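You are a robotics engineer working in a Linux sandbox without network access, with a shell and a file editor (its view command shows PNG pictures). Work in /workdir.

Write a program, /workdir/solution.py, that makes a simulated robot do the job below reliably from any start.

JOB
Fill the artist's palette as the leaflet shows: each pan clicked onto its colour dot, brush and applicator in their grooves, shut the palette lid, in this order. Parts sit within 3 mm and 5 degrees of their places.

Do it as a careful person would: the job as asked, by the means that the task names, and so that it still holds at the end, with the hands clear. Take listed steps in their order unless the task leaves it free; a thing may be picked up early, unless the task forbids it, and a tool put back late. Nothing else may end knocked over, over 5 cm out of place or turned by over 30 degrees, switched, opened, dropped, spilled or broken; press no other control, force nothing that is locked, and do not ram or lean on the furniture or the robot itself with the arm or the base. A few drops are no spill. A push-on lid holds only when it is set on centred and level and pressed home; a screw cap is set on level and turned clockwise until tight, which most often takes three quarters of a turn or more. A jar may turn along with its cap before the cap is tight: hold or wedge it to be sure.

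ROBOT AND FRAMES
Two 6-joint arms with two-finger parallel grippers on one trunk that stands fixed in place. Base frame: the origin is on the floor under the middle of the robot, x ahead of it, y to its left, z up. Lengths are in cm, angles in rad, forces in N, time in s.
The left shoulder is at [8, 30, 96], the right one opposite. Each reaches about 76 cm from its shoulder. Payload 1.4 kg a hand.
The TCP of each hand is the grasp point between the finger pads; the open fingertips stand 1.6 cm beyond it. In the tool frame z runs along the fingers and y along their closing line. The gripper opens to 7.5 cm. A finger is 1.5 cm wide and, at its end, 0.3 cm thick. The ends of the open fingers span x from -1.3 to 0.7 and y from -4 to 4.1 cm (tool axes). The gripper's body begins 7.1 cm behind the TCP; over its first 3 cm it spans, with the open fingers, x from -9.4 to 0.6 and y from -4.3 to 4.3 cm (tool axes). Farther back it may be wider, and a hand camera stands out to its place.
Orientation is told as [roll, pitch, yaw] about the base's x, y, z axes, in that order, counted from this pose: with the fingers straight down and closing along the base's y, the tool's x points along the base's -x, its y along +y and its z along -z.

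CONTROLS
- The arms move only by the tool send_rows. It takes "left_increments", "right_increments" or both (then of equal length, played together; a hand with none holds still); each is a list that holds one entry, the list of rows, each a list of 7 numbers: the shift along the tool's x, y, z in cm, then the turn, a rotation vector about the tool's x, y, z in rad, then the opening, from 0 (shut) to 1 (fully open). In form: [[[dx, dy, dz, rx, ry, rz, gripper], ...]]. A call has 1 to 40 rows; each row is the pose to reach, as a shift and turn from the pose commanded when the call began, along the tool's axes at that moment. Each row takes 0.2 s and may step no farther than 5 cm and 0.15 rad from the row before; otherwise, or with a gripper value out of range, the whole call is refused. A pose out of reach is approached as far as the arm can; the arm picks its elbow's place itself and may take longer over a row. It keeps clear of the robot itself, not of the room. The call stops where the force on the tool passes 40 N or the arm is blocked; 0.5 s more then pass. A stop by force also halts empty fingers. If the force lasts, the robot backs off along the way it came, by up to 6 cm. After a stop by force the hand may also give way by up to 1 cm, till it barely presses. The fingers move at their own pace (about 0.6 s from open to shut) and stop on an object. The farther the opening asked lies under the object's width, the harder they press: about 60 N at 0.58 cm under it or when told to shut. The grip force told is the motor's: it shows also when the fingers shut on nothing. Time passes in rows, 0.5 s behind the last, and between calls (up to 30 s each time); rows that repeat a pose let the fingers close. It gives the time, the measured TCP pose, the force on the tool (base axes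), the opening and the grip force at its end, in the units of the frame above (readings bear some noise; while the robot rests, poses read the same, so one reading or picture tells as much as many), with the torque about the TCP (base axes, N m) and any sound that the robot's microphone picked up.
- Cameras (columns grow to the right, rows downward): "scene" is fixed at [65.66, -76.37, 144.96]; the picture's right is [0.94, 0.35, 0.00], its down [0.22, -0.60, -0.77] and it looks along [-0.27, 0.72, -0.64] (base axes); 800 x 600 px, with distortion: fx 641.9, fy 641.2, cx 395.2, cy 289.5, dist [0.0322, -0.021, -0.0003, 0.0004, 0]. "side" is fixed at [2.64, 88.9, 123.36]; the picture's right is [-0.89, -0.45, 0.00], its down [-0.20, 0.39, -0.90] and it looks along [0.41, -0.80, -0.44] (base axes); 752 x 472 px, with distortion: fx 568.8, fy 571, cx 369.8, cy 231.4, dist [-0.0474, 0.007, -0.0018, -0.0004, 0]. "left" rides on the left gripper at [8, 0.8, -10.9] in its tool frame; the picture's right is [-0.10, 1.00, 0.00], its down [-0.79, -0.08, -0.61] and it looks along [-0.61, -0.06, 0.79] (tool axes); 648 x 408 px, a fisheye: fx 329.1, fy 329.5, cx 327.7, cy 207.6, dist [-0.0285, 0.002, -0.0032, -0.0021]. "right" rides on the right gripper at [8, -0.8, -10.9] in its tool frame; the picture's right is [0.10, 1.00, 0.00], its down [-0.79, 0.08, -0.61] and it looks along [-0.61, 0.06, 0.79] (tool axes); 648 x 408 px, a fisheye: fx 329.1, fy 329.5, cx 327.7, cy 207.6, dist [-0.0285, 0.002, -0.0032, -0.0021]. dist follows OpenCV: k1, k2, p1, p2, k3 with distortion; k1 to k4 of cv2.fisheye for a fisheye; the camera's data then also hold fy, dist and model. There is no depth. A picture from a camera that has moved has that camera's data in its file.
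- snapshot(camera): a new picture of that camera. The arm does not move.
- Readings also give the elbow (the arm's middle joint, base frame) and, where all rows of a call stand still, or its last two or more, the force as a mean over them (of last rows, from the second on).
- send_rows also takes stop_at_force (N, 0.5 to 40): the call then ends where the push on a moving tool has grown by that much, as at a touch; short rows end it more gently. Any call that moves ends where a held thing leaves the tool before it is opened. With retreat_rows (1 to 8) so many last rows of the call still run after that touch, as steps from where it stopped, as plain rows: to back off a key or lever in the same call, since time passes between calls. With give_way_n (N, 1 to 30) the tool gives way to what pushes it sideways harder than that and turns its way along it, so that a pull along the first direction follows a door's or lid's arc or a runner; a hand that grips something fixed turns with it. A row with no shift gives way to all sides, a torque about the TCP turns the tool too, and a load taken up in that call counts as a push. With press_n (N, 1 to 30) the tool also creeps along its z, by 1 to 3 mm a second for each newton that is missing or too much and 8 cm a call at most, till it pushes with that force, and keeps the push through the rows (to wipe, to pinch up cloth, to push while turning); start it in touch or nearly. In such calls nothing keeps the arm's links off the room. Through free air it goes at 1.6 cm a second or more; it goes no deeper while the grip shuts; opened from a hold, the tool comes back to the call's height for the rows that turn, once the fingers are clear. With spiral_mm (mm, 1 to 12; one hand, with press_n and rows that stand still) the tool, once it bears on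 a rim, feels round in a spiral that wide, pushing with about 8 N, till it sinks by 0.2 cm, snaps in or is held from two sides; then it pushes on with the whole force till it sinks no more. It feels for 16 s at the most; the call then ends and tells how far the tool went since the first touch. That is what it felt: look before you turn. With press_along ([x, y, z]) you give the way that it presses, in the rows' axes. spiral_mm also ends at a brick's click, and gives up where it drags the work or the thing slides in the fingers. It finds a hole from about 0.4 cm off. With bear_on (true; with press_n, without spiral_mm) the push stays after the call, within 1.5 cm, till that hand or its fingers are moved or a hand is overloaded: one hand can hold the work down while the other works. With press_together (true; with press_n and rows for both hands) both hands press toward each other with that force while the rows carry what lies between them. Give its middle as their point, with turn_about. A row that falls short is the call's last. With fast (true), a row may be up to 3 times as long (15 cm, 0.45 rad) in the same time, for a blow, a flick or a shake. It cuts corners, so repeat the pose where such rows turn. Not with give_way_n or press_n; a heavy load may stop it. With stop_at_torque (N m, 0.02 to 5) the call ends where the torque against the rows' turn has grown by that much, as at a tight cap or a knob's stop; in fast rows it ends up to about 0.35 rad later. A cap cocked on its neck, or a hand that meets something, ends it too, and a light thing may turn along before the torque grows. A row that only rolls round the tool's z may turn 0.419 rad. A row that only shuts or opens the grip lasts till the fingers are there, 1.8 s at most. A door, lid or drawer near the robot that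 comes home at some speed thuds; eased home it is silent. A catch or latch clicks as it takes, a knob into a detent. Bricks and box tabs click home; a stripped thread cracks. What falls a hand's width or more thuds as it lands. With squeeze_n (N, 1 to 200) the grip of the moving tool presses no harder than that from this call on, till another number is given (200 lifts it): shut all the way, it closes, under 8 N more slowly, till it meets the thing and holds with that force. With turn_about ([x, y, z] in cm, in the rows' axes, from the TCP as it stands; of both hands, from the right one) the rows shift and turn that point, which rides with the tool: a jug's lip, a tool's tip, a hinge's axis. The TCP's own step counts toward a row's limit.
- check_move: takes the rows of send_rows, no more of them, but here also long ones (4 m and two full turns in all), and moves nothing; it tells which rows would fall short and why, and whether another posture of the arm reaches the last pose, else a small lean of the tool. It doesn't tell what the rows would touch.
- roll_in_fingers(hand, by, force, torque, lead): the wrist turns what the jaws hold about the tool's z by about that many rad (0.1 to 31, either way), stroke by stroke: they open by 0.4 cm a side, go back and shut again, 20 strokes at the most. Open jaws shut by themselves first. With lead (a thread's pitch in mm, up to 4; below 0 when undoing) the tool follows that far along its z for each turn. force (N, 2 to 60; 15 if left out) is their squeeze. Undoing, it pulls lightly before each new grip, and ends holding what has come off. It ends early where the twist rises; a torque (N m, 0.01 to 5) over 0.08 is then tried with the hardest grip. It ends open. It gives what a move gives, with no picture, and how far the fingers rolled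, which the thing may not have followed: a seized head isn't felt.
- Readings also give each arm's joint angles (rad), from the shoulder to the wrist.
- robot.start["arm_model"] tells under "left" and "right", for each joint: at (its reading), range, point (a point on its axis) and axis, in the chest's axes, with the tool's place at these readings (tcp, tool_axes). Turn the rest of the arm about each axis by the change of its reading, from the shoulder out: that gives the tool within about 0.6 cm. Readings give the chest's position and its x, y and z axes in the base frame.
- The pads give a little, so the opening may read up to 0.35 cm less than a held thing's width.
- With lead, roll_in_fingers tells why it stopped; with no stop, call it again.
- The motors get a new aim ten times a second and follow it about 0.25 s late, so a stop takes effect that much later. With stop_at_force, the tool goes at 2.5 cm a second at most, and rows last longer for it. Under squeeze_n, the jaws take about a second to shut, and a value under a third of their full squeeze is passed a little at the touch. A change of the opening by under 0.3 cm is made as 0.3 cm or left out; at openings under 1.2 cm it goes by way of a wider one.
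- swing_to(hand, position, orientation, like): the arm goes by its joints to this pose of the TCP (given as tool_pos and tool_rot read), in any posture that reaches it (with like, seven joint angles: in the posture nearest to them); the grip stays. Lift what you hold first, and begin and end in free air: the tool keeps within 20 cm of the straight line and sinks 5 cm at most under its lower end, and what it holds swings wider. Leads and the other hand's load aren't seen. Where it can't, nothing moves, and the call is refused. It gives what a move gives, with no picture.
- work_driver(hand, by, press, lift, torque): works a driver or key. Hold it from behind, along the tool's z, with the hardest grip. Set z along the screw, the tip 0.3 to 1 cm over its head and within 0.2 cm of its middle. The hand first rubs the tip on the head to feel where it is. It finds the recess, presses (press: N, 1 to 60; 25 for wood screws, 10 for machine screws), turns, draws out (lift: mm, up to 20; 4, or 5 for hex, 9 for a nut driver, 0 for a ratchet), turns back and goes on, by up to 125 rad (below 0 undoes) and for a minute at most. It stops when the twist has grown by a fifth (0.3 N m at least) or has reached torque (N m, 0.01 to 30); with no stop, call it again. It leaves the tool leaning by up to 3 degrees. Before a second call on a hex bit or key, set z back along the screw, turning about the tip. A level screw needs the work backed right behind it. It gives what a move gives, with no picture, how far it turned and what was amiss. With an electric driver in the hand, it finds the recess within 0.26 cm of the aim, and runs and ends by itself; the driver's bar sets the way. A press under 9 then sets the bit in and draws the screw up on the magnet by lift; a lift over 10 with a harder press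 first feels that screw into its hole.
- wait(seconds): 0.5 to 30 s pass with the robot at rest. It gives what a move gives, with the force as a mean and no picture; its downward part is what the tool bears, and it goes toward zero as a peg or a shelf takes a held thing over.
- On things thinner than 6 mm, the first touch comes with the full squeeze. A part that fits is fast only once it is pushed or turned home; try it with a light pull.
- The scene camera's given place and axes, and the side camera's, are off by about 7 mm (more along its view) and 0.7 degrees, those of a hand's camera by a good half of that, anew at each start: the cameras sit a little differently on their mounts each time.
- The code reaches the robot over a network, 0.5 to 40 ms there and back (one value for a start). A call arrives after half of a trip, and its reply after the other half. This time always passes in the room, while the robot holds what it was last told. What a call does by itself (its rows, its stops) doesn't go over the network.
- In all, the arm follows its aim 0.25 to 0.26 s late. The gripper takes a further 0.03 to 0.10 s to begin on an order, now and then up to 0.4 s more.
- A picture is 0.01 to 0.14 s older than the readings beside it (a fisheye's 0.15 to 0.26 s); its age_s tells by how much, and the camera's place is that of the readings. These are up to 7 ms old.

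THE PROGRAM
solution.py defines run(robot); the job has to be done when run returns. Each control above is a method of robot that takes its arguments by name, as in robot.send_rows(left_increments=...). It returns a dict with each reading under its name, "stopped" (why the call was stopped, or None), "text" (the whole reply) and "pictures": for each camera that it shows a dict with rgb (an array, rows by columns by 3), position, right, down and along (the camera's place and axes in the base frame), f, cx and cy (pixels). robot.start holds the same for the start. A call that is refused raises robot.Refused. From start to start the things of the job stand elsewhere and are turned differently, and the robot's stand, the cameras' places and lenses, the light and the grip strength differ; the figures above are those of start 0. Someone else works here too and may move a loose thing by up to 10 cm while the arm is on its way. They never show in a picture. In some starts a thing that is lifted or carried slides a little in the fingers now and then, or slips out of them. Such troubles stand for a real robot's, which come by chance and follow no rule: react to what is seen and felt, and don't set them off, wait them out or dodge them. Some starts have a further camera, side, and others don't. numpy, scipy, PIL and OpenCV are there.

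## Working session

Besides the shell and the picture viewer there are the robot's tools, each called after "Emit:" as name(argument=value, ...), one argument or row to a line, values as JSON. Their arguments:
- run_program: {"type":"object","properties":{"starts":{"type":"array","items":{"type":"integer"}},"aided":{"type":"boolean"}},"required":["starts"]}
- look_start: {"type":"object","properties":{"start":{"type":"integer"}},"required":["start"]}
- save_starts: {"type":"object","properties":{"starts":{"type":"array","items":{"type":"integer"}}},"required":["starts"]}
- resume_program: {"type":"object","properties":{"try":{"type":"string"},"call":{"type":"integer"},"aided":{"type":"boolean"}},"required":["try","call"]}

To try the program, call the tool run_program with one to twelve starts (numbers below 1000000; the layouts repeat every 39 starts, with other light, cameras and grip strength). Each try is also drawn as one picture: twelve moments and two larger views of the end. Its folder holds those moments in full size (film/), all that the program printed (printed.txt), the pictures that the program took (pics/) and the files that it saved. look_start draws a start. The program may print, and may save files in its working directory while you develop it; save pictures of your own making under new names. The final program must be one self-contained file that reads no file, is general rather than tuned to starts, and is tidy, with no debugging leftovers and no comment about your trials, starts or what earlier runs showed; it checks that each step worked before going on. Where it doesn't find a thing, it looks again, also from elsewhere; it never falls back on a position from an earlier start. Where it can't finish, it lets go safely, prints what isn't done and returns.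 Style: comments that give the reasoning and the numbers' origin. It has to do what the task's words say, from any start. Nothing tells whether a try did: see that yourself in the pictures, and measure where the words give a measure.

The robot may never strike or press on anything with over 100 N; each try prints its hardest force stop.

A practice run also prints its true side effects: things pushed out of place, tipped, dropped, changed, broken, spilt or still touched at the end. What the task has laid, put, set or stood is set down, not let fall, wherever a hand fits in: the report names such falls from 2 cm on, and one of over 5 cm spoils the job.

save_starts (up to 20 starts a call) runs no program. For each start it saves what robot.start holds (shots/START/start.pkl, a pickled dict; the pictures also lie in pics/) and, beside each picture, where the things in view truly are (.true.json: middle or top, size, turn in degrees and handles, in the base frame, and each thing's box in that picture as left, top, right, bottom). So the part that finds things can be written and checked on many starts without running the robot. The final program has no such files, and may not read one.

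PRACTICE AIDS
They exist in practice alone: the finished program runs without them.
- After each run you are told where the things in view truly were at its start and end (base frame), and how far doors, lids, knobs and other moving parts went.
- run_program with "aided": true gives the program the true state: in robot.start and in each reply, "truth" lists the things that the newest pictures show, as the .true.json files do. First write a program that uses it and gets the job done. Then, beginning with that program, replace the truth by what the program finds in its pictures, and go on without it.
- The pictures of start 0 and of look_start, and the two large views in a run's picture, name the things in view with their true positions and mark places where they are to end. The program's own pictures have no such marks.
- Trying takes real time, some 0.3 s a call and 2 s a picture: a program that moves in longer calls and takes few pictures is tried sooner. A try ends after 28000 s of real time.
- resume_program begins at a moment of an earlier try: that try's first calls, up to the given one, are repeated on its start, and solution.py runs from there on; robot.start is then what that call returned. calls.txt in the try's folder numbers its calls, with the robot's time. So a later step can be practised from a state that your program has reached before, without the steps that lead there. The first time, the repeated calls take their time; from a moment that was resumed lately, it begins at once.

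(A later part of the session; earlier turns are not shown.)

```bash
cd /workdir && cat w/src/a_core.py
```

```text
"""Fill the artist's palette as its leaflet shows, then shut the lid.

The wells leave 0.6 mm of room round a pan, while the fingertips lie up to 2 cm
from where the joints say. So each arm is first calibrated against the palette
with its own camera, and every part is then steered over its well in pictures
that show both. A pan snaps audibly only in its own well: that is the check.

Lengths are in cm, angles in rad. Places are in the palette's frame: the origin
is the middle of the pink well on the top face, x points from the grooves to the
hinge, y to the left, z up. Sizes of the things and of the hand were measured in
the cameras' pictures unless another source is named.
"""
from contextlib import contextmanager, suppress
from copy import copy
from dataclasses import dataclass
from itertools import product

import cv2
import numpy as np
from scipy.optimize import least_squares, linear_sum_assignment
from scipy.spatial.transform import Rotation

UP = np.array([0.0, 0.0, 1.0])
RANDOM = np.random.default_rng(0)       # for the poses that planning tries out


class Setback(Exception):
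    """A step did not work; the message says what was seen or felt."""


# ------------------------------------------------------------------ the things

TABLE_Z = -1.4
TABLE = (-24.0, 36.0, -65.0, 42.5)      # x from, x to, y from, y to
PLATE = (-10.55, 7.05, -22.3, 2.73)     # the palette's white top face
FIXTURE = (-11.8, 7.5, -23.8, 4.2)      # the dark nest that holds the palette
WELL_DEPTH = 0.5
ON_PALETTE_Z = -0.3                     # a stray part lies on the face, in a well, or askew between
DOT_RADIUS, DOT_Z = 0.62, -0.455
HINGE = np.array([7.3, np.mean(PLATE[2:]), 0.1])                # its middle
LID_LENGTH, LID_WIDTH, LID_THICKNESS = 17.85, PLATE[3] - PLATE[2], 1.1
CLASP = np.array([-18.35, 0, 1.0])      # the gold tab's middle, from the hinge, with the lid shut
LID_OPEN = np.radians(130)              # where the open lid rests on its stop
LID_WIDE = np.radians(108)              # from here on it is out of the way at the wells
LID_STAYS = np.radians([100, 85, 73])   # the hinge's friction holds it from 55 to 120 degrees
LID_START = LID_STAYS[1]                # a stroke down from here and back leaves it standing
LID_LOW = np.radians(14)                # borne by a finger, it lets the other hand pass over
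LEAFLET_LEAN = np.radians(30)


@dataclass(frozen=True)
class Shape:
    """A footprint: a rectangle, or a disc. Its x runs along the length."""
    length: float
    width: float
    round: bool = False
    shift: float = 0.0                  # of its middle along x

    def distance(self, xy):
        """Signed distance of points, given in the shape's axes, from its edge."""
        x, y = xy[..., 0] - self.shift, xy[..., 1]
        if self.round:
            return np.hypot(x, y) - self.width / 2
        dx, dy = np.abs(x) - self.length / 2, np.abs(y) - self.width / 2
        outside = np.hypot(np.maximum(dx, 0), np.maximum(dy, 0))
        return outside + np.minimum(np.maximum(dx, dy), 0)

    def outline(self, spacing=0.3, grow=0.0):
        """Points along the edge and their outward normals, both with z = 0."""
        a, b = self.length / 2 + grow, self.width / 2 + grow
        if self.round:
            t = np.linspace(0, 2 * np.pi, max(8, int(2 * np.pi * b / spacing)), endpoint=False)
            normals = np.stack([np.cos(t), np.sin(t), 0 * t], 1)
            return normals * b, normals
        points, normals = [], []
        for (nx, ny), out, half in (((1, 0), a, b), ((-1, 0), a, b), ((0, 1), b, a), ((0, -1), b, a)):
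            count = max(3, int(2 * half / spacing))
            for t in np.linspace(-half, half, count + 2)[1:-1]:
                points.append((self.shift + nx * out - ny * t, ny * out + nx * t, 0))
                normals.append((nx, ny, 0))
        return np.array(points, float), np.array(normals, float)


@dataclass(frozen=True)
class Kind:
    body: Shape
    height: float
    face: Shape                         # the evenly coloured area that is tracked
    well: Shape
    gloss: float                        # by how much (log) the lamps may brighten the face
    band: tuple = ()                    # a stick's most vivid stretch: from, to, and its colour change

    @property
    def pan(self):
        """Pans have a metal rim, a colour dot and a snap; the two sticks just lie in their grooves."""
        return not self.band

    @property
    def lever(self):
        """How far an error in yaw moves its ends, per rad."""
        return 0.0 if self.body.round else self.body.length / 2


EYE_SHADOW = Kind(Shape(2.6, 2.6, True), 1.1, Shape(2.39, 2.39, True), Shape(2.72, 2.72, True), 0.04)
BLUSHER = Kind(Shape(4.8, 2.7), 1.1, Shape(4.54, 2.44), Shape(4.92, 2.82), 0.04)
BRUSH = Kind(Shape(13.0, 1.2), 1.2, Shape(8.6, 1.2, shift=-2.2), Shape(13.3, 1.36), 0.6,
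             band=(2.08, 4.38, (0.5, 0.5, -1)))                   # the gold ferrule
APPLICATOR = Kind(Shape(7.0, 1.1), 0.95, Shape(4.0, 0.9), Shape(7.3, 1.26), 0.2,
                  band=(-2.0, 2.0, (1, -1, 0)))                 # the pink handle

# The leaflet's order, each with its well's middle and its colour as red, green
# and blue over those of the grey table, which cancels light and colour cast.
LEAFLET = [
    ("cream pan", EYE_SHADOW, (4.2, 0.0), (1.35, 1.23, 1.06)),
    ("beige pan", EYE_SHADOW, (4.2, -4.2), (1.18, 0.93, 0.71)),
    ("orange pan", EYE_SHADOW, (4.2, -8.4), (1.16, 0.64, 0.35)),
    ("brown pan", EYE_SHADOW, (4.2, -12.6), (0.61, 0.43, 0.35)),
    ("pink pan", EYE_SHADOW, (0.0, 0.0), (1.31, 0.87, 0.97)),
    ("red pan", EYE_SHADOW, (0.0, -4.2), (0.97, 0.35, 0.37)),
    ("purple pan", EYE_SHADOW, (0.0, -8.4), (0.65, 0.44, 0.72)),
    ("black pan", EYE_SHADOW, (0.0, -12.6), (0.33, 0.32, 0.31)),
    ("yellow pan", EYE_SHADOW, (-4.2, 0.0), (1.31, 1.09, 0.42)),
    ("green pan", EYE_SHADOW, (-4.2, -4.2), (0.52, 0.72, 0.40)),
    ("teal pan", EYE_SHADOW, (-4.2, -8.4), (0.34, 0.78, 0.76)),
    ("blue pan", EYE_SHADOW, (-4.2, -12.6), (0.38, 0.48, 0.84)),
    ("pink blusher", BLUSHER, (4.2, -18.5), (1.39, 0.91, 0.97)),
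    ("orange blusher", BLUSHER, (0.0, -18.5), (1.28, 0.78, 0.55)),
    ("brown blusher", BLUSHER, (-4.2, -18.5), (0.92, 0.59, 0.43)),
    ("brush", BRUSH, (-8.19, -5.3), (0.32, 0.30, 0.30)),
    ("applicator", APPLICATOR, (-8.19, -17.5), (1.02, 0.52, 0.68)),
]
STICK_ROUNDING = 0.3
HOME_YAW = -np.pi / 2                   # long parts lie along y, the brush's head to the right


class Part:
    """One thing of the job. A place is x, y, the z of its underside, and yaw."""

    def __init__(self, name, kind, well, colour):
        self.name, self.kind, self.colour = name, kind, np.array(colour)
        self.home = np.array([*well, -WELL_DEPTH, HOME_YAW])
        self.place = None               # where it was last seen
        self.vouched = False            # a view from elsewhere has found it where the hand's own did not
        self.done = False


# -------------------------------------------------------------------- geometry

def rot(axis, angle):
    """Rotation matrices about x (0), y (1) or z (2), for any array of angles."""
    angle = np.asarray(angle, float)
    i, j = (axis + 1) % 3, (axis + 2) % 3
    m = np.zeros(angle.shape + (3, 3))
    m[..., axis, axis] = 1
    m[..., i, i] = m[..., j, j] = np.cos(angle)
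    m[..., j, i], m[..., i, j] = np.sin(angle), -np.sin(angle)
    return m


def turn_matrix(vector):
    return Rotation.from_rotvec(vector).as_matrix()


def turn_vector(matrix):
    return Rotation.from_matrix(matrix).as_rotvec()


def unit(v):
    return v / (np.linalg.norm(v, axis=-1, keepdims=True) + 1e-12)


def wrap(angle, period=2 * np.pi):
    return (angle + period / 2) % period - period / 2


def put(points, place, height=0.0):
    """Points given in a part's axes, when the part lies at this place."""
    return points @ rot(2, place[3]).T + place[:3] + height * UP


def carried(thing, before, after):
    """A place or a pose after the shift and the turn about z that take before to after."""
    turn = after[3] - before[3]
    return np.r_[after[:3] + rot(2, turn) @ (thing[:3] - before[:3]), thing[3] + turn, thing[4:]]


def distance_to(shape, place, points):
    """Signed distance, seen from above, of points from a footprint at a place."""
    return shape.distance((points[..., :2] - place[:2]) @ rot(2, place[3])[:2, :2])


def within(area, points, grow=0.0):
    x, y = points[..., 0], points[..., 1]
    return (x > area[0] - grow) & (x < area[1] + grow) & (y > area[2] - grow) & (y < area[3] + grow)


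# The links, from robot.start["arm_model"]: a base joint about z, three joints
# that pitch in one plane, then a joint across the hand and the roll about it.
BASES = {"left": np.array([6.0, 30.0, 96.0]), "right": np.array([6.0, -30.0, 96.0])}
SHOULDER, UPPER_ARM, FOREARM, FOREARM_BEND, WRIST_LINK = 2.0, 26.4, 25.22, 0.24, 7.4
WRIST = np.array([-4.4, 0.0, -16.63])   # where the last two axes cross, in tool axes
# The elbow is straight at FOREARM_BEND. Under ELBOW_BENT the hand settles up to
# 1 cm high or low, so that last 0.6 cm of reach is used only where nothing else will do.
ELBOW_BENT = 0.57
JOINT_LOW = np.array([-2.5, -1.5, 0.34, -1.536, -1.536, -2.059])
JOINT_HIGH = np.array([2.5, 2.05, 3.05, 1.536, 1.536, 2.059])
FINGERS_DOWN = np.diag([-1.0, 1.0, -1.0])


def link_pitches(q):
    """Angles from the vertical of the upper arm, the forearm and the wrist link."""
    return q[..., 1], q[..., 1] + q[..., 2] - FOREARM_BEND, q[..., 1] + q[..., 2] + q[..., 3]


def forward(q):
    """The TCP's place from the arm's base, and the tool's axes, for joint angles."""
    a, b, c = link_pitches(q)
    out = SHOULDER + UPPER_ARM * np.sin(a) + FOREARM * np.sin(b) + WRIST_LINK * np.sin(c)
    up = UPPER_ARM * np.cos(a) + FOREARM * np.cos(b) + WRIST_LINK * np.cos(c)
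    axes = rot(2, q[..., 0]) @ rot(1, c) @ rot(0, q[..., 4]) @ rot(2, q[..., 5])
    wrist = np.stack([out * np.cos(q[..., 0]), out * np.sin(q[..., 0]), up], -1)
    return wrist - axes @ WRIST, axes


def inverse(tcp, axes):
    """Joint angles, elbow up. Beyond reach the elbow comes out under its limit."""
    wrist = tcp + axes @ WRIST
    heading = np.arctan2(wrist[..., 1], wrist[..., 0])
    m = rot(2, -heading) @ axes
    pitch = np.arctan2(m[..., 0, 2], m[..., 2, 2]) % (2 * np.pi)
    across = -np.arcsin(np.clip(m[..., 1, 2], -1, 1))
    roll = np.arctan2(m[..., 1, 0], m[..., 1, 1])
    out = np.hypot(wrist[..., 0], wrist[..., 1]) - SHOULDER - WRIST_LINK * np.sin(pitch)
    up = wrist[..., 2] - WRIST_LINK * np.cos(pitch)
    cosine = (out ** 2 + up ** 2 - UPPER_ARM ** 2 - FOREARM ** 2) / (2 * UPPER_ARM * FOREARM)
    bend = np.arccos(np.clip(cosine, -1, 1))
    shoulder = np.arctan2(out, up) - np.arctan2(FOREARM * np.sin(bend), UPPER_ARM + FOREARM * np.cos(bend))
    elbow = bend + FOREARM_BEND
    return np.stack([heading, shoulder, elbow, pitch - shoulder - elbow, across, roll], -1)


# A finger's cross sections from the tip back: z, x of its slanted edge, thickness.
# Its straight edge, on the camera's side, lies at x = 0.65 and ends in a corner at x = 0.5.
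TIP_CORNER = 0.5
FINGER = np.array([(1.6, -0.5, 0.3), (-1.2, -3.6, 1.0), (-2.9, -5.5, 1.8), (-5.0, -9.6, 2.7), (-6.5, -9.6, 2.9)])
RAIL = np.array([(x, y, z) for x in (-9.4, 0.6) for y in (-4.8, 4.8) for z in (-6.5, -9.0)])


def finger_pieces(opening):
    """Corners of convex pieces that make up the two fingers, in tool axes."""
    rings = [[(0.65, 0, z), (0.65, thick, z), (x, 0.3, z), (x, 0, z)] for z, x, thick in FINGER]
    rings[0][:2] = [(TIP_CORNER, 0, 1.6), (TIP_CORNER, 0.3, 1.6)]
    pieces = np.array([a + b for a, b in zip(rings, rings[1:])]) + [0, opening / 2, 0]
    return np.concatenate([pieces, pieces * [1, -1, 1]])
```

```bash
cd /workdir && cat w/src/d_arm.py
```

```text
# ------------------------------------------------------------------------ arms

# A pose is x, y, z of the point between the fingertips, then yaw, tilt and roll.
# With yaw along the arm's heading, tilt leans the fingers outward, which lengthens
# the reach; the closing line stays level as long as roll is zero.
TIP = np.array([0.0, 0.0, 1.6])
POSE_WEIGHTS = np.array([1, 1, 1, 25, 25, 25])     # about how far a rad moves the wrist
FULL_OPENING = 7.5
# The joints stick by up to half a degree. Those that a descent does not turn are
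# swung this far before each stop, so that they always stick on the same side.
SWING = np.array([0.016, 0, 0, 0, 0.016, 0.016])
STIFFNESS = np.array([8000, 7500, 7500, 1200, 1200, 1000])     # N cm per rad, from pushes on the table


def pose_axes(poses):
    return rot(2, poses[..., 3]) @ rot(1, -poses[..., 4]) @ FINGERS_DOWN @ rot(2, poses[..., 5])


def raised(pose, height):
    return pose + np.multiply.outer(height, [0, 0, 1, 0, 0, 0])


def span(a, b):
    return np.linalg.norm((b - a) * POSE_WEIGHTS, axis=-1)


def line(a, b, step):
    """Poses from a (left out) to b, at most step apart."""
    return np.linspace(a, b, 1 + max(1, int(np.ceil(span(a, b) / step - 1e-6))))[1:]


def folded(angle):
    """The change of the joints that bends the elbow and draws the hand straight toward the shoulder."""
    return np.multiply.outer(angle, [0, -0.49, 1, -0.51, 0, 0])


def weight_moments(q):
    """The moments (N m) of the arm's own weight about joints 2 to 5, for rough link masses."""
    a, b, c = link_pitches(q)
    hand = rot(1, c) @ rot(0, q[..., 4]) @ rot(2, q[..., 5]) @ (np.array([-4, 0, -11]) - WRIST)
    wrist = 1.15 * WRIST_LINK * np.sin(c) + 0.75 * hand[..., 0]
    elbow = wrist + 2.11 * FOREARM * np.sin(b)
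    return 0.0981 * np.stack([elbow + 3.25 * UPPER_ARM * np.sin(a), elbow, wrist, -0.75 * hand[..., 1] * np.cos(c)], -1)


class Calibration:
    """Where an arm's hand and camera truly are for given joint readings."""

    # The unknowns and their spread: joint offsets, the base's shift and lean,
    # the camera's shift and turn on its mount, and the sag per N m of joints 2 to 5.
    SPREAD = np.r_[[0.05] * 6, 2, 2, 2, 0.008, 0.02, [0.4] * 3, [0.007] * 3, 0.001, 0.002, 0.005, 0.01]
    USUAL_SAG = np.array([0.0007, 0, 0.01, 0.021])

    def __init__(self, side, origin):
        self.base = BASES[side] - origin
        sign = 1 if side == "left" else -1          # the mount is as the robot's description gives it
        along = unit(np.array([-0.609, -0.06 * sign, 0.791]))
        right = unit(np.cross(along, [1, 0.098 * sign, 0]))
        self.nominal = np.array([8.01, 0.8 * sign, -10.97]), np.stack([right, np.cross(along, right), along], 1)
        self.x = np.zeros(len(self.SPREAD))
        self.fixes = []                 # joint readings, camera place and axes, weights
        self.tips = None                # a picture, and the open fingertips' pixels in it

    def sag(self, q):
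        return np.insert(weight_moments(q) * (self.USUAL_SAG + self.x[17:]), [0, 4], 0, axis=-1)

    def stand(self):
        return self.base + self.x[6:9], turn_matrix(np.r_[self.x[9:11], 0])

    def mount(self):
        """The camera's place and axes in tool axes."""
        return self.nominal[0] + self.x[11:14], turn_matrix(self.x[14:17]) @ self.nominal[1]

    def flattest(self, q):
        """The elbow's bend, as read, at which the arm truly reaches farthest.

        The hand's offset in pitch, at its lever of 23 cm, comes with a like shift of the base
        along x. In truth the elbow bears that shift, by an angle of flattest ** 2 / bend. The
        reach goes with the bend's square, so this angle's square adds to it, whatever its sign.
        """
        shift = 23 * self.x[2:4].sum() * np.cos(q[..., 0])
        return np.sqrt(4 * np.abs(shift) / (UPPER_ARM + FOREARM))

    def tool(self, q):
        base, lean = self.stand()
        bend = np.maximum(q[..., 2] - FOREARM_BEND, 0.05)
        q = q + self.x[:6] + folded(np.hypot(bend, self.flattest(q) ** 2 / bend) - bend)
        tcp, axes = forward(q + self.sag(q))
        return base + tcp @ lean.T, lean @ axes

    def camera(self, q):
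        (tcp, axes), (place, turn) = self.tool(q), self.mount()
        return tcp + axes @ place, axes @ turn

    def eyes(self, poses):
        """Where the camera is at these poses."""
        return poses[..., :3] + pose_axes(poses) @ (self.mount()[0] - TIP)

    def joints(self, poses):
        """The joint readings at which the hand truly has these poses."""
        base, lean = self.stand()
        axes = pose_axes(poses)
        q = inverse((poses[..., :3] - axes @ TIP - base) @ lean, lean.T @ axes)
        q = q - self.sag(q) - self.x[:6]
        # The bend as in tool, solved for its reading; beyond reach that comes out under the flattest.
        bend = np.maximum(q[..., 2] - FOREARM_BEND, 0)
        root = np.sqrt(np.maximum(bend ** 4 - 4 * self.flattest(q) ** 4, 0))
        return q + folded(np.sqrt((bend ** 2 + root) / 2) - bend)

    def add(self, q, view, covariance):
        """Take in where a picture of the palette put the camera, and fit all anew."""
        # Play in the gears leaves 0.3 mm and 0.001 rad that no model explains.
        covariance = covariance + np.diag(np.repeat([0.03, 0.001], 3) ** 2)
        self.fixes.append((q, view.position, view.axes, np.linalg.inv(np.linalg.cholesky(covariance))))
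        self.fit()

    def fit(self):
        q, positions, axes, weights = (np.array(a) for a in zip(*self.fixes))

        def misses(scaled):
            self.x = scaled * self.SPREAD
            position, turn = self.camera(q)
            errors = np.c_[positions - position, turn_vector(axes @ turn.transpose(0, 2, 1))]
            tips = []
            if self.tips:
                tips = View(self.tips[0], *self.mount()).project(fingertips(FULL_OPENING)) - self.tips[1]
            return np.r_[np.einsum("nij,nj->ni", weights, errors).ravel(), np.ravel(tips), scaled]

        self.x = least_squares(misses, self.x / self.SPREAD, loss="soft_l1", f_scale=2, x_scale="jac").x * self.SPREAD


class Arm:
    """Moves one arm to true poses, and keeps track of what it was last told."""

    def __init__(self, robot, side):
        self.robot, self.side = robot, side
        self.model = None               # set once the palette is found
        self.pose = None                # the pose last aimed at
        self.opening = FULL_OPENING
        self.load = np.zeros((0, 3))    # the corners of what it holds, in tool axes
        self.lag = np.zeros(6)          # how far the joints stop short after a slow descent
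        self.heard = ""                 # the sounds since this was last cleared
        self.cast = np.ones(3)          # its camera's colour cast
        self.read(robot.start)
        self.command = forward(self.q)

    def read(self, reply):
        axes = Rotation.from_euler("xyz", reply[self.side + "_tool_rot"]).as_matrix() @ FINGERS_DOWN
        self.q = inverse(reply[self.side + "_tool_pos"] - BASES[self.side], axes)
        self.posture = list(reply[self.side + "_joint angles"])
        self.gap = reply[self.side + "_opening"]
        self.heard += str(reply.get("heard", ""))
        dev_reply(self, reply)  #dev

    def actual(self):
        """The pose last aimed at, with the position and yaw that the joints have truly reached."""
        tcp, axes = self.model.tool(self.q)
        turned = turn_vector(axes @ pose_axes(self.pose).T)[2]
        return np.r_[tcp + axes @ TIP, self.pose[3] + turned, self.pose[4:]]

    def swing(self, tcp, axes):
        """Go to a reading given outright, which also makes the command known exactly."""
        angles = Rotation.from_matrix(axes @ FINGERS_DOWN).as_euler("xyz")
        self.read(self.robot.swing_to(hand=self.side, position=(tcp + BASES[self.side]).tolist(),
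                                      orientation=angles.tolist(), like=self.posture))
        self.command = tcp, axes

    def send(self, joints, **options):
        """Play rows of joint angles. A stop leaves the hand where the robot has put it."""
        path = np.concatenate([inverse(*self.command)[None], np.clip(joints, JOINT_LOW, JOINT_HIGH)])
        tcp, axes = forward(path)
        # Split what is longer than a row may be: 5 cm and 0.15 rad, less a reserve.
        sizes = np.maximum(np.linalg.norm(np.diff(tcp, axis=0), axis=1) / 4,
                           np.linalg.norm(turn_vector(axes[:-1].transpose(0, 2, 1) @ axes[1:]), axis=1) / 0.125)
        joints = np.concatenate([np.linspace(a, b, 2 + int(size))[1:] for a, b, size in zip(path, path[1:], sizes)])
        # Twenty rows turn by less than pi, so the rows' rotation vectors stay continuous.
        for chunk in np.array_split(joints, 1 + (len(joints) - 1) // 20):
            (tcp, axes), (last_tcp, last_axes) = forward(chunk), self.command
            rows = np.c_[(tcp - last_tcp) @ last_axes, turn_vector(last_axes.T @ axes),
                         np.full(len(chunk), min(1, self.opening / FULL_OPENING))]
            reply = self.robot.send_rows(**{self.side + "_increments": [rows.tolist()]}, **options)
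            self.read(reply)
            self.command = tcp[-1], axes[-1]
            trouble = reply["stopped"] or next((reply[key] for key in reply if "out of reach" in key), None)
            if trouble:
                self.command = forward(self.q)
                raise Setback(f"the {self.side} arm did not get there: {trouble}")

    def move(self, poses, offsets=0):
        """Go through poses, with these offsets on the joints. After a stop, the pose is the nearest of them."""
        poses = np.array([self.pose, *poses])
        joints = self.model.joints(poses)
        try:
            self.send(joints[1:] + self.lag + offsets)
            self.pose = poses[-1]
        except Setback:
            self.pose = poses[np.linalg.norm(joints - self.q, axis=1).argmin()]
            raise

    def grip(self, opening, squeeze=25):
        """Open or shut; a row that does nothing else lasts till the fingers are there."""
        self.opening = opening
        self.send(inverse(*self.command)[None], squeeze_n=squeeze)

    def settle(self, pose, way=(), rise=1.2, tolerance=np.inf, lever=0.0):
        """Come down slowly on a pose, after these poses, and hop till it is met within tolerance.

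        Friction stops the joints some millimetres short, but by the same amount
        each time if they arrive in the same way, so the shortfall is added on.
        An error in yaw counts as it shows at this lever from the fingertips.
        """
        aim = self.model.joints(pose)
        for _ in range(5):
            steps = int(np.ceil(rise / 0.25))
            descent = raised(pose, rise * np.r_[[1] * 5, np.linspace(1, 0, steps + 1)[1:], 0, 0])
            before, way = way if len(way) else line(self.pose, raised(pose, rise), 1.5), ()
            self.move([*before, *descent], -np.outer(np.pad([0.5, 1, 1, 0.6, 0.25], (len(before), steps + 2)), SWING))
            shortfall = np.clip(aim - self.q, -0.015, 0.015)
            self.lag = np.clip(self.lag + shortfall, -0.03, 0.03)
            dev(f"  settle err {(self.actual() - pose)[:4] * [1, 1, 1, 57.3]} lag {np.degrees(self.lag)}", 2)  #dev
            if np.linalg.norm((self.actual() - pose)[:4] * [1, 1, 0.6, lever]) < tolerance:
                break

    @contextmanager
    def pushing(self, force):
        """Press straight down, by 3 N a row, and ease off at the end. The joints act as springs."""
        rest = inverse(*self.command)
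        tcp, axes = forward(rest + 1e-4 * np.eye(7, 6, -1))
        heights = (tcp + axes @ TIP)[:, 2]
        full = rest - force * (heights[1:] - heights[0]) / 1e-4 / STIFFNESS
        steps = int(np.ceil(force / 3))
        self.send(np.r_[np.linspace(rest, full, steps + 1)[1:], [full, full]])
        yield
        self.send(np.linspace(full, rest, steps // 2 + 2)[1:])

    def view(self, picture, q, gap):
        """A picture of this arm's camera, placed by the calibration, with the hand masked."""
        picture = balanced(picture, self.cast)
        in_hand = View(picture, *self.model.mount())
        # Until the fingertips are located, the mount's error shifts them by some 15 pixels.
        for piece in [*finger_pieces(gap), RAIL]:
            in_hand.hide(piece, 5 if self.model.tips else 16)
        return View(picture, *self.model.camera(q), in_hand.hidden)

    def look(self):
        reply = self.robot.snapshot(camera=self.side)
        picture = reply["pictures"][self.side]
        self.heard += str(reply.get("heard", ""))
        dev_picture(self, picture)  #dev
        if reply.get("heard"): dev(f"HEARD in snapshot {reply['heard']}")  #dev
        # A held part's face shows right up to the pads, so the mask keeps back from them.
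        return self.view(picture, self.q, self.gap + (0.9 if len(self.load) else 0))
```

```bash
cd /workdir && cat w/src/e_plan.py
```

```text
# -------------------------------------------------------------------- planning

TRAVEL_Z = 2.5      # fingertips over the palette; what slips out from there falls under 3.5 cm
GRIP_DEPTH = 0.5    # of the fingertips under a part's top, so that it enters its well while still held
BEAM = (-30, -44, 0), (16, 44, 87)      # corners, in the base frame, of what carries the arms
LID_BERTH = 0.6     # extra room while settling on a part: a touch on the lid at its stop levers the palette up
CAGE = 5.5          # the opening with which the fingers straddle the lid's edge
RAKE_GAP = 0.8      # between the finger and the part as it comes down behind it
TILTS = np.radians(np.arange(-27, 52, 3))       # of a grip; beyond these the camera would meet the table
GRIP_REACH = 69.0   # from an arm's base, at the last of these tilts
# Spheres round the motor that juts 9.6 cm out from the wrist, round the wrist link and the
# forearm's front half. From the wrist they lie so far out, up that link and up the forearm.
ARM_SPHERES = np.array([(6.8, 0, 0), (6.8, 2.2, 0), (0, 3.7, 0), *((0, 7.4, up) for up in (0, 4, 8, 12))])
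ARM_RADIUS = 4.0


def hand_spheres(opening):
    """Middles (tool axes) and radii of spheres that cover the hand, with a margin."""
    spheres = []
    for z in (1.6, 0.9, 0.0, -1.2, -2.9, -4.0, -5.0):
        slant, thick = (np.interp(-z, -FINGER[:, 0], FINGER[:, i]) for i in (1, 2))
        radius = min(0.6, 0.08 + 0.2 * (1.6 - z))
        edge = TIP_CORNER if z == 1.6 else 0.65
        for x, y in ((slant, 0.3), ((slant + edge) / 2, thick / 2), (edge, thick)):
            spheres += [(x, side * (opening / 2 + y), z, radius) for side in (-1, 1)]
    spheres += [(x, y, -7.7, 1.8) for x in (-8.4, -5.8, -3.0, -0.4) for y in (-3.7, -1.2, 1.2, 3.7)]    # rail
    spheres += [(-4.4, 0, z, 3.7) for z in (-11.5, -14.0, -16.6)]                                      # motors
    spheres += [(1.5, 0, -12.0, 2.4), (5.0, 0, -12.0, 2.4), (8.8, -0.8, -12.0, 2.3), (8.8, 0.8, -12.0, 2.3)]
    return np.array(spheres)[:, :3], np.array(spheres)[:, 3]


def box(low, high, origin=0.0, axes=np.eye(3)):
    """A box between two corners, which are given in these axes from this origin."""
    low, high = np.array(low, float), np.array(high, float)
    return origin + axes @ (low + high) / 2, axes, (high - low) / 2


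def box_distance(points, middle, axes, half):
    d = np.abs((points - middle) @ axes) - half
    return np.linalg.norm(np.maximum(d, 0), axis=-1) + np.minimum(d.max(-1), 0)


def guard_room(side, q):
    """Room to the beam as the robot reckons it, which stops any row that leaves none.

    It goes by the readings, takes the fingers as open, and the rail's ends as 1.2 cm wider.
    """
    tcp, axes = forward(q)
    near = tcp[:, 0] < 26
    middles, radii = hand_spheres(FULL_OPENING)
    points = BASES[side] + tcp[near, None] + middles @ axes[near].transpose(0, 2, 1)
    room = np.full(len(q), np.inf)
    room[near] = (box_distance(points, *box(*BEAM)) - radii - 1.2 * (middles[:, 0] < -8)).min(-1) - 0.2
    return room


def lid_box(angle):
    return box((-LID_LENGTH, -LID_WIDTH / 2, 0), (0, LID_WIDTH / 2, LID_THICKNESS), HINGE, rot(1, angle))


def leaflet_box(foot, edge):
    """The leaflet, from the x of its foot and the y of its right edge; it may stand turned by 3 degrees."""
    return box((-0.3, 0, 0), (12, 44, 31), np.array([foot, edge, TABLE_Z]), rot(2, 0.04) @ rot(1, LEAFLET_LEAN))


def arm_boxes(arm, pose):
    """Boxes round a hand at a pose, round its wrist's motor and its three links, with 2 cm to spare."""
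    q, axes = arm.model.joints(pose) + arm.model.x[:6], pose_axes(pose)
    boxes = [box((-11.5, -6.5, -22), (12.5, 6.5, 0), pose[:3], axes)]
    joint = pose[:3] + axes @ (WRIST - TIP)
    boxes.append(box((-11.6, -5, -6.5), (0, 5, 5), joint, rot(2, q[0]) @ rot(1, link_pitches(q)[2])))
    for pitch, length in zip(link_pitches(q)[::-1], (WRIST_LINK, FOREARM, UPPER_ARM)):
        axes = rot(2, q[0]) @ rot(1, pitch)
        boxes.append(box((-6, -6, -length), (6, 6, 0), joint, axes))
        joint = joint - length * axes[:, 2]
    return boxes


def hidden_by(obstacle, eye, points):
    middle, axes, half = obstacle
    start, rays = (eye - middle) @ axes, (points - eye) @ axes + 1e-9
    ends = np.stack([(-half - start) / rays, (half - start) / rays])
    return ends.min(0).max(-1) < np.minimum(ends.max(0).min(-1), 1)


class Room:
    """What the arms must keep clear of, and ways round it."""

    def __init__(self, origin, parts, arms):
        self.parts, self.arms = parts, arms
        self.lid = LID_OPEN
        self.helper, self.stroke = None, None           # the arm that bears the lid, and its poses on the way down
        self.stretching = False                         # whether an arm may reach with its elbow all but straight
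        self.leaflet = leaflet_box(12, -10)             # room for it to spare, until it is located
        self.whim = 0.0                                 # after setbacks, chance has a say in which grip is best
        self.beam = box(*BEAM, -origin)
        self.boxes = [self.beam, box((FIXTURE[0], FIXTURE[2], -9), (FIXTURE[1], FIXTURE[3], 0)),
                      box((-40, TABLE[3], -9), (50, 90, 12))]               # things on the next table
        self.boxes += [box((-5, -5, -10), (6, 5, 7), base - origin) for base in BASES.values()]

    def with_lid(self, angle, helper=None, stroke=None):
        """The same room as it would be with the lid at this angle."""
        room = copy(self)
        room.lid, room.helper, room.stroke = angle, helper, stroke
        return room

    def stretched(self):
        room = copy(self)
        room.stretching = True
        return room

    def opened(self):
        return self if self.lid > LID_WIDE else self.with_lid(LID_OPEN)

    def free_arms(self):
        return [arm for arm in self.arms if arm is not self.helper]

    def hides(self, eye, points):
        return hidden_by(self.leaflet, eye, points) | hidden_by(self.beam, eye, points)

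    def clearance(self, arm, poses, opening, part=None):
        """How far the arm stays from everything but the part that it works on; -9 where it can't take a pose."""
        q = arm.model.joints(poses)
        reached = np.all((q > JOINT_LOW + 0.02) & (q < JOINT_HIGH - 0.04), -1)
        reached &= (q[..., 2] > FOREARM_BEND + arm.model.flattest(q)) & (self.stretching | (q[..., 2] > ELBOW_BENT))
        result = np.full(reached.shape, -9.0)
        if not reached.any():
            return result
        guarded = guard_room(arm.side, q[reached])
        q, poses = q[reached] + arm.model.x[:6], poses[reached]
        middles, radii = hand_spheres(opening)
        middles = np.concatenate([middles, arm.load, [WRIST]]) - TIP
        points = poses[:, None, :3] + middles @ pose_axes(poses).transpose(0, 2, 1)
        _, forearm, link = link_pitches(q)
        pitches, heading = np.stack([link - np.pi / 2, link + np.pi, forearm + np.pi], 1), q[:, :1]
        ways = np.stack([np.sin(pitches) * np.cos(heading), np.sin(pitches) * np.sin(heading), np.cos(pitches)], -1)
        points = np.concatenate([points[:, :-1], points[:, -1:] + ARM_SPHERES @ ways], 1)
        radii = np.r_[radii, np.zeros(len(arm.load)), [ARM_RADIUS] * len(ARM_SPHERES)]
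        distance = points[..., 2] - TABLE_Z
        other_arm = [] if self.helper in (None, arm) else arm_boxes(self.helper, self.stroke[-1])
        for obstacle in self.boxes + other_arm + [self.leaflet]:
            distance = np.minimum(distance, box_distance(points, *obstacle))
        berth = LID_BERTH if part and self.lid > LID_WIDE else 0
        distance = np.minimum(distance, box_distance(points, *lid_box(self.lid)) - berth)
        low = points[..., 2] - radii < 3
        for other in self.parts:
            if other.place is not None and other is not part:
                beside = distance_to(other.kind.body, other.place, points[low])
                over = points[low][:, 2] - other.place[2] - other.kind.height
                gap = np.hypot(np.maximum(beside, 0), np.maximum(over, 0)) + np.minimum(np.maximum(beside, over), 0)
                distance[low] = np.minimum(distance[low], gap)
        result[reached] = np.minimum((distance - radii).min(-1), guarded)
        return result

    def facing(self, arm, poses):
        """The same poses, with their angles counted so that the wrist turns the short way."""
        offset = poses[..., :2] - arm.model.stand()[0][:2]
        heading = np.arctan2(offset[..., 1], offset[..., 0])
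        poses = np.array(poses)
        poses[..., 3] = heading + wrap(poses[..., 3] - heading)
        poses[..., 5] = poses[..., 3] - heading - wrap(poses[..., 3] - poses[..., 5] - heading)
        return poses

    def way(self, arm, goal, margin=0.9):
        """Rows of poses from the arm's pose to a goal: straight, else by two random trees that meet."""
        ends = np.array([arm.pose, goal])

        def room(poses):
            # A new calibration or a stop may leave the arm's own pose just outside its limits.
            return np.maximum(self.clearance(arm, poses, arm.opening), np.where(span(ends[0], poses) < 3, -0.5, -9))

        end_room = np.maximum(room(ends), -0.5) - 0.15

        def free(a, b):
            poses = line(a, b, 1.2)
            needed = np.minimum(margin, np.min(end_room + 0.1 * span(poses[:, None], ends), 1))
            return np.all(room(poses) >= needed)

        path = list(ends) if free(*ends) else self.grow_trees(arm, ends, free)
        rows = []
        while len(path) > 1:
            ahead = next(i for i in range(len(path) - 1, 0, -1) if i == 1 or free(path[0], path[i]))
            # The arm trails its command by a row and more, so it goes slowly where it is tight
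            # and pauses at corners.
            poses = line(path[0], path[ahead], 0.5)
            progress = np.cumsum(0.5 / np.clip(1.2 + room(poses), 1.2, 3.0))
            rows += [*poses[np.flatnonzero(np.diff(np.ceil(progress)))], poses[-1], poses[-1]]
            path = path[ahead:]
        return rows

    def grow_trees(self, arm, ends, free):
        trees = [[[end]] for end in ends]               # each node is the path from the root to it
        low, high = ends.min(0), ends.max(0)
        for count in range(3000):
            # Stay close at first, and low with a load.
            wider = np.array([1, 1, 0.05 if len(arm.load) else 0.6, 0.06, 0.02, 0]) * min(25, 5 + count / 20)
            wider[2] += max(0, count - 600) / 100
            target = RANDOM.uniform(low - wider * [1, 1, 0, 1, 1, 1], high + wider)
            for index in (count % 2, 1 - count % 2):
                node = min(trees[index], key=lambda path: span(path[-1], target))
                if index == count % 2:
                    target = line(node[-1], target, 12)[0]
                if not free(node[-1], target):
                    break
                trees[index].append(node + [target])
            else:
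                return trees[0][-1] + trees[1][-1][-2::-1]
        raise Setback(f"the {arm.side} arm has no free way")

    def grips(self, arm, part, place, skew=0.0, short=0.0):
        """Poses that hold a part at a place, and their costs, by tilt and by turn against the part."""
        kind = part.kind
        count = 24 if kind.body.round else 4 if kind.pan else 2
        turns = np.arange(count) * 2 * np.pi / count + skew
        poses = self.facing(arm, grip_pose(kind, place, turns, TILTS[:, None], short))
        costs = np.full(poses.shape[:2], np.inf)
        at_home = place is part.home
        # In its well a part is let go with the fingertips just over the plate.
        lifts = np.r_[0.15 * at_home, np.linspace(1.2, max(1.2, TRAVEL_Z - place[2] - kind.height + GRIP_DEPTH), 3)]
        # Askew, the pads would jam on a blusher's short sides instead of turning it.
        for width in {kind.body.width} if skew or short else set(grip_width(kind, turns)):
            these = grip_width(kind, turns) == width
            opening = width + 0.9 if at_home else open_for(width, skew)
            room = self.clearance(arm, raised(poses[:, these], lifts[:, None, None]), opening, part)
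            costs[:, these] = np.where(room.min(0) > 0, 0.6 / (0.5 + room[1:].min(0).clip(0, 1)), np.inf)
        costs[self.hides(arm.model.eyes(poses) + 2.2 * UP, place[:3] + [-1.5, 0, 1])] = np.inf
        # Outward tilt lowers the camera, whose flatter view then tells less about where things are,
        # and with the elbow under 0.95 rad the hand settles ever less evenly. Both matter most at the wells.
        q, tilt = arm.model.joints(poses), poses[..., 4]
        strain = (tilt / np.where(tilt > 0, 0.25, 0.45)) ** 2 + ((0.95 - q[..., 2]).clip(0) / 0.18) ** 2
        costs += strain * (1 if at_home else 0.15) + 0.15 * q[..., 5] ** 2 + self.whim * RANDOM.random(costs.shape)
        if kind.body.round:
            best = np.arange(len(TILTS))[:, None], costs.argmin(1)[:, None]
            return poses[best], costs[best]
        return poses, costs

    def picks(self, part, place):
        """Each free arm's grips on a part, and whether they are rough ones; None if there are none.

        A long part far out is gripped roughly by its near end. If its sides face the
        wrong way it is gripped askew, and turns as the pads close.
        """
        skews = (0, 0.3, -0.3, 0.55, -0.55)[:3 if part.kind.pan else 5]
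        shorts = (0, 1.3, 1.8)[:2 + self.stretching]
        for skew, short in [(0, 0)] if part.kind.body.round else product(skews, shorts):
            grips = {arm: self.grips(arm, part, place, skew, short) for arm in self.free_arms()}
            if any(np.isfinite(costs).any() for _, costs in grips.values()):
                return grips, bool(skew or short)

    def spots(self, part):
        """Free places on the table to set a part down, those near the palette first."""
        points = grid(np.add(TABLE, [5, -20, 5, -5]), TABLE_Z, 5.0).reshape(-1, 3)
        free = ~within(FIXTURE, points, part.kind.body.length / 2 + 2.5)
        for other in self.parts:
            if other.place is not None and other is not part:
                free &= distance_to(other.kind.body, other.place, points) > part.kind.body.length / 2 + 3
        points = sorted(points[free], key=lambda p: np.linalg.norm(p - [-10, -10, 0]))[:30]
        yaws = [0] if part.kind.body.round else np.arange(8) * np.pi / 4
        return [np.r_[point, yaw] for point in points for yaw in yaws]

    def next_leg(self, part):
        """The best next move toward a part's well: arm, pick pose, the pose that sets it down, and if that is home.

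        A part is set down with the tilt and turn that it was taken with. Where that
        does not suit its well, it goes to a spot from which it can be taken anew.
        """
        def best(starts, ends):
            options = []
            for arm, (picks, pick_costs) in starts.items():
                drops, costs = ends[arm]
                index = np.unravel_index(np.argmin(pick_costs + costs), costs.shape)
                options.append(((pick_costs + costs)[index], arm, picks[index], drops[index], ends is homes))
            return min(options, key=lambda option: option[0])

        here, rough = self.picks(part, part.place) or (None, False)
        if here is None:
            return None
        opened = self.opened()
        homes = {arm: opened.grips(arm, part, part.home) for arm in self.arms}
        cost, *leg = best(here, homes)
        # If it may sit crooked in the fingers, or the lid is in the way, it goes to the table first.
        if rough or within(FIXTURE, part.place) or self is not opened:
            cost = np.inf
        # A second leg is worth it only if it makes the work at the well clearly easier.
        detour = 1.5
        least = detour + 1 + sum(min(costs.min() for _, costs in grips.values()) for grips in (here, homes))
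        for spot in self.spots(part):
            if cost <= least + 1:
                break
            retakes = {arm: opened.grips(arm, part, spot) for arm in self.arms}
            drops = retakes if self is opened else {arm: self.grips(arm, part, spot) for arm in here}
            first, *first_leg = best(here, drops)
            total = first + detour + best(retakes, homes)[0]
            if total < cost:
                cost, leg = total, first_leg
        return leg if np.isfinite(cost) else None

    def slides_free(self, part, places):
        """At which places a part would lie clear of the nest, the leaflet and the other parts."""
        points = places[..., None, :3] + put(part.kind.body.outline(0.8)[0], part.place * [0, 0, 0, 1])
        room = np.minimum(box_distance(points, *self.leaflet), box_distance(points, *self.boxes[1]))
        for other in self.parts:
            if other.place is not None and other is not part:
                room = np.minimum(room, distance_to(other.kind.body, other.place, points))
        room = room.min(-1)
        return room >= np.minimum(0.5, room[..., :1] - 0.05)

    def rake(self, part, margin, partway):
        """Arm and poses that push a part, with the shut fingers, to where it can be gripped.

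        They may come at any slant, which reaches farther and lower than a grip does.
        With partway, a push that only brings it nearer to the arm or to the palette's side will do.
        """
        starts, ways = raking_poses(part, RANDOM.uniform([-2.1, 0, -2.4], [2.1, 1.25, 2.4], (90000, 3)))
        lengths = np.arange(7.0)[:, None]
        pushes = {}                     # the best for each arm, direction and length
        for arm in self.free_arms():
            fit = np.flatnonzero(self.clearance(arm, starts, 0) > 0)[:600]
            poses = starts[fit, None] + lengths * np.pad(ways[fit], ((0, 0), (0, 3)))[:, None]
            shifts = np.maximum(lengths - RAKE_GAP, 0) * ways[fit, None]
            low, high = (self.clearance(arm, raised(poses, z), 0, part) for z in (0, 1.2))
            room = np.minimum.accumulate(np.where((low > 0) & self.slides_free(part, part.place[:3] + shifts),
                                                  high, -9), 1)
            worth = room.clip(0, 1) - poses[..., 4]
            for i, length in sorted(np.argwhere(room[:, 3:] > margin) + [0, 3], key=lambda at: worth[tuple(at)]):
                direction = round(np.arctan2(ways[fit[i], 1], ways[fit[i], 0]) / 0.3)
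                pushes[arm, direction, length] = arm, self.facing(arm, poses[i, :length + 1]), shifts[i, length]
        for arm, poses, shift in sorted(pushes.values(), key=lambda push: len(push[1])):
            # It must be within reach also if it stays 1 cm behind.
            if all(self.picks(part, part.place + np.r_[shift - behind * unit(shift), 0]) for behind in (1, 0)):
                return arm, poses

        def gain(push):
            arm, _, shift = push
            side = np.array([4, FIXTURE[3] + 5] if arm.side == "left" else [4, FIXTURE[2] - 5])
            ends = part.place[:2] + np.outer([0, 1], shift[:2])
            too_far = np.maximum(np.linalg.norm(ends - arm.model.stand()[0][:2], axis=1), GRIP_REACH)
            return (np.linalg.norm(ends - side, axis=1) + 3 * too_far) @ [1, -1]

        push = max(pushes.values(), key=gain, default=None)
        return push[:2] if partway and push and gain(push) > 1.2 else None

    def lid_stroke(self, arms, goal):
        """Arm, angle reached and poses that take the lid as far as can be toward an angle.

        The open fingers straddle its edge, so they lead it either way and bear it
        where it would fall. The hand keeps its direction all through a stroke.
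        """
        angles = np.linspace(self.lid, goal, 2 + int(abs(goal - self.lid) / 0.06))
        count = 40000
        radius, y, yaw, tilt, roll = RANDOM.uniform(
            [9, -60, -2.2, 0.2, -np.pi], [25, 40, 2.2, 1.7, np.pi], (count, 5)).T
        # Spots that fall outside the lid are drawn in to lie just inside its edge.
        inset = RANDOM.uniform(1.2, 2.5, count)
        radius, y = np.minimum(radius, LID_LENGTH - inset), np.clip(y, PLATE[2] + inset, PLATE[3] - inset)
        radial, outward = -rot(1, angles)[..., 0], rot(1, angles)[..., 2]
        poses = np.zeros((count, len(angles), 6)) + np.stack([0 * y, y, 0 * y, yaw, tilt, roll], -1)[:, None]
        poses[..., :3] += HINGE * [1, 0, 1] + radius[:, None, None] * radial + LID_THICKNESS / 2 * outward
        half = CAGE / 2 * pose_axes(poses[:, 0])[..., 1]
        inside = np.minimum(LID_LENGTH - radius[:, None] - np.abs(half @ radial.T),
                            (np.minimum(y - PLATE[2], PLATE[3] - y) - np.abs(half[:, 1]))[:, None])
        straddles = (inside > 0.8) & (np.abs(half @ outward.T) > LID_THICKNESS / 2 + 0.8)
        strokes = []
        for arm in arms:
            alive, least = np.arange(count), np.full(count, 1.0)
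            for i, angle in enumerate(angles):
                alive = alive[straddles[alive, i]]
                room = self.with_lid(angle)
                least[alive] = np.minimum(least[alive], room.clearance(arm, poses[alive, i], CAGE))
                alive = alive[least[alive] > 0.3]
                drawn_back = room.clearance(arm, backed_off(poses[alive, i], 5), CAGE)
                if i == 0:
                    alive = alive[drawn_back > 0.8]
                elif (drawn_back > 0.5).any():
                    ends = alive[drawn_back > 0.5]
                    # Far from the hinge it takes least force; the arm's own side leaves room for the other.
                    best = ends[np.argmax(least[ends] + 0.03 * (radius + y * np.sign(BASES[arm.side][1]))[ends])]
                    strokes.append((i + 3 * least[best], arm, angles[i], self.facing(arm, poses[best, :i + 1])))
        return max(strokes, key=lambda stroke: stroke[0] + 2 * (stroke[2] == goal))[1:] if strokes else None


def backed_off(poses, distance):
    """Poses drawn back along the fingers."""
    return poses - distance * np.concatenate([pose_axes(poses)[..., 2], 0 * poses[..., 3:]], -1)


def raking_poses(part, angles):
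    """Poses, for these hand angles, with a flat of the shut fingers behind a part; and the ways they push.

    The flats are the two sides and the straight edge, each between two of the fingers' four long edges.
    """
    edges = finger_pieces(0)[[[0], [0], [4], [4]], [[1, 5], [2, 6], [2, 6], [1, 5]]] - TIP
    flats = np.arange(len(angles)) % 3
    poses = np.pad(angles, ((0, 0), (3, 0)))
    axes = pose_axes(poses)
    normals = np.einsum("nij,nj->ni", axes, np.array([[0, 1, 0], [0, -1, 0], [1, 0, 0]])[flats])
    ways = unit(normals * [1, 1, 0])
    # The lowest corner passes 3 mm over the table; the flat meets the part just under its top.
    poses[:, 2] = TABLE_Z + 0.3 - (axes[:, 2] @ edges[:, 0].T).min(1)
    tips, backs = np.einsum("nij,nekj->knei", axes, edges[np.array([[0, 1], [2, 3], [3, 0]])[flats]])
    rise = TABLE_Z + part.kind.height - 0.2 - poses[:, 2, None, None] - tips[..., 2:]
    touch = np.mean(tips + np.clip(rise / (backs - tips)[..., 2:], 0, 1) * (backs - tips), 1)
    behind = np.max(-ways @ (put(part.kind.body.outline()[0], part.place) - part.place[:3]).T, 1) + RAKE_GAP
    poses[:, :2] = (part.place[:3] - behind[:, None] * ways - touch)[:, :2]
    # A flat that faces up would get under the part, and one within 30 degrees of the table would ride over it.
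    upright = (normals[:, 2] < 0.3) & (normals[:, 2] > -0.87)
    return poses[upright], ways[upright]


def open_for(width, skew):
    """The opening with which the fingers come down round a part: 8 mm of room a side."""
    return width + 1.6 + 2.7 * abs(skew)


def grip_width(kind, turn):
    return np.where(np.abs(np.sin(turn)) > 0.7, kind.body.length, kind.body.width)


def grip_pose(kind, place, turn, tilt, short):
    """The pose that holds a part short of its centre of weight, with the lowest corner at GRIP_DEPTH."""
    yaw, tilt = np.broadcast_arrays(place[3] + turn, tilt)
    centre = put(np.array([-1.0 if kind is BRUSH else 0, 0, 0]), place)
    # Tilted, the fingertip's edge bears only near its lower corner.
    ahead = np.clip(tilt, -0.3, 0.3) * np.cos(tilt) - short
    z = centre[2] + kind.height - GRIP_DEPTH + TIP_CORNER * np.abs(np.sin(tilt))
    return np.stack([centre[0] + ahead * np.cos(yaw), centre[1] + ahead * np.sin(yaw), z, yaw, tilt, 0 * z], -1)
```

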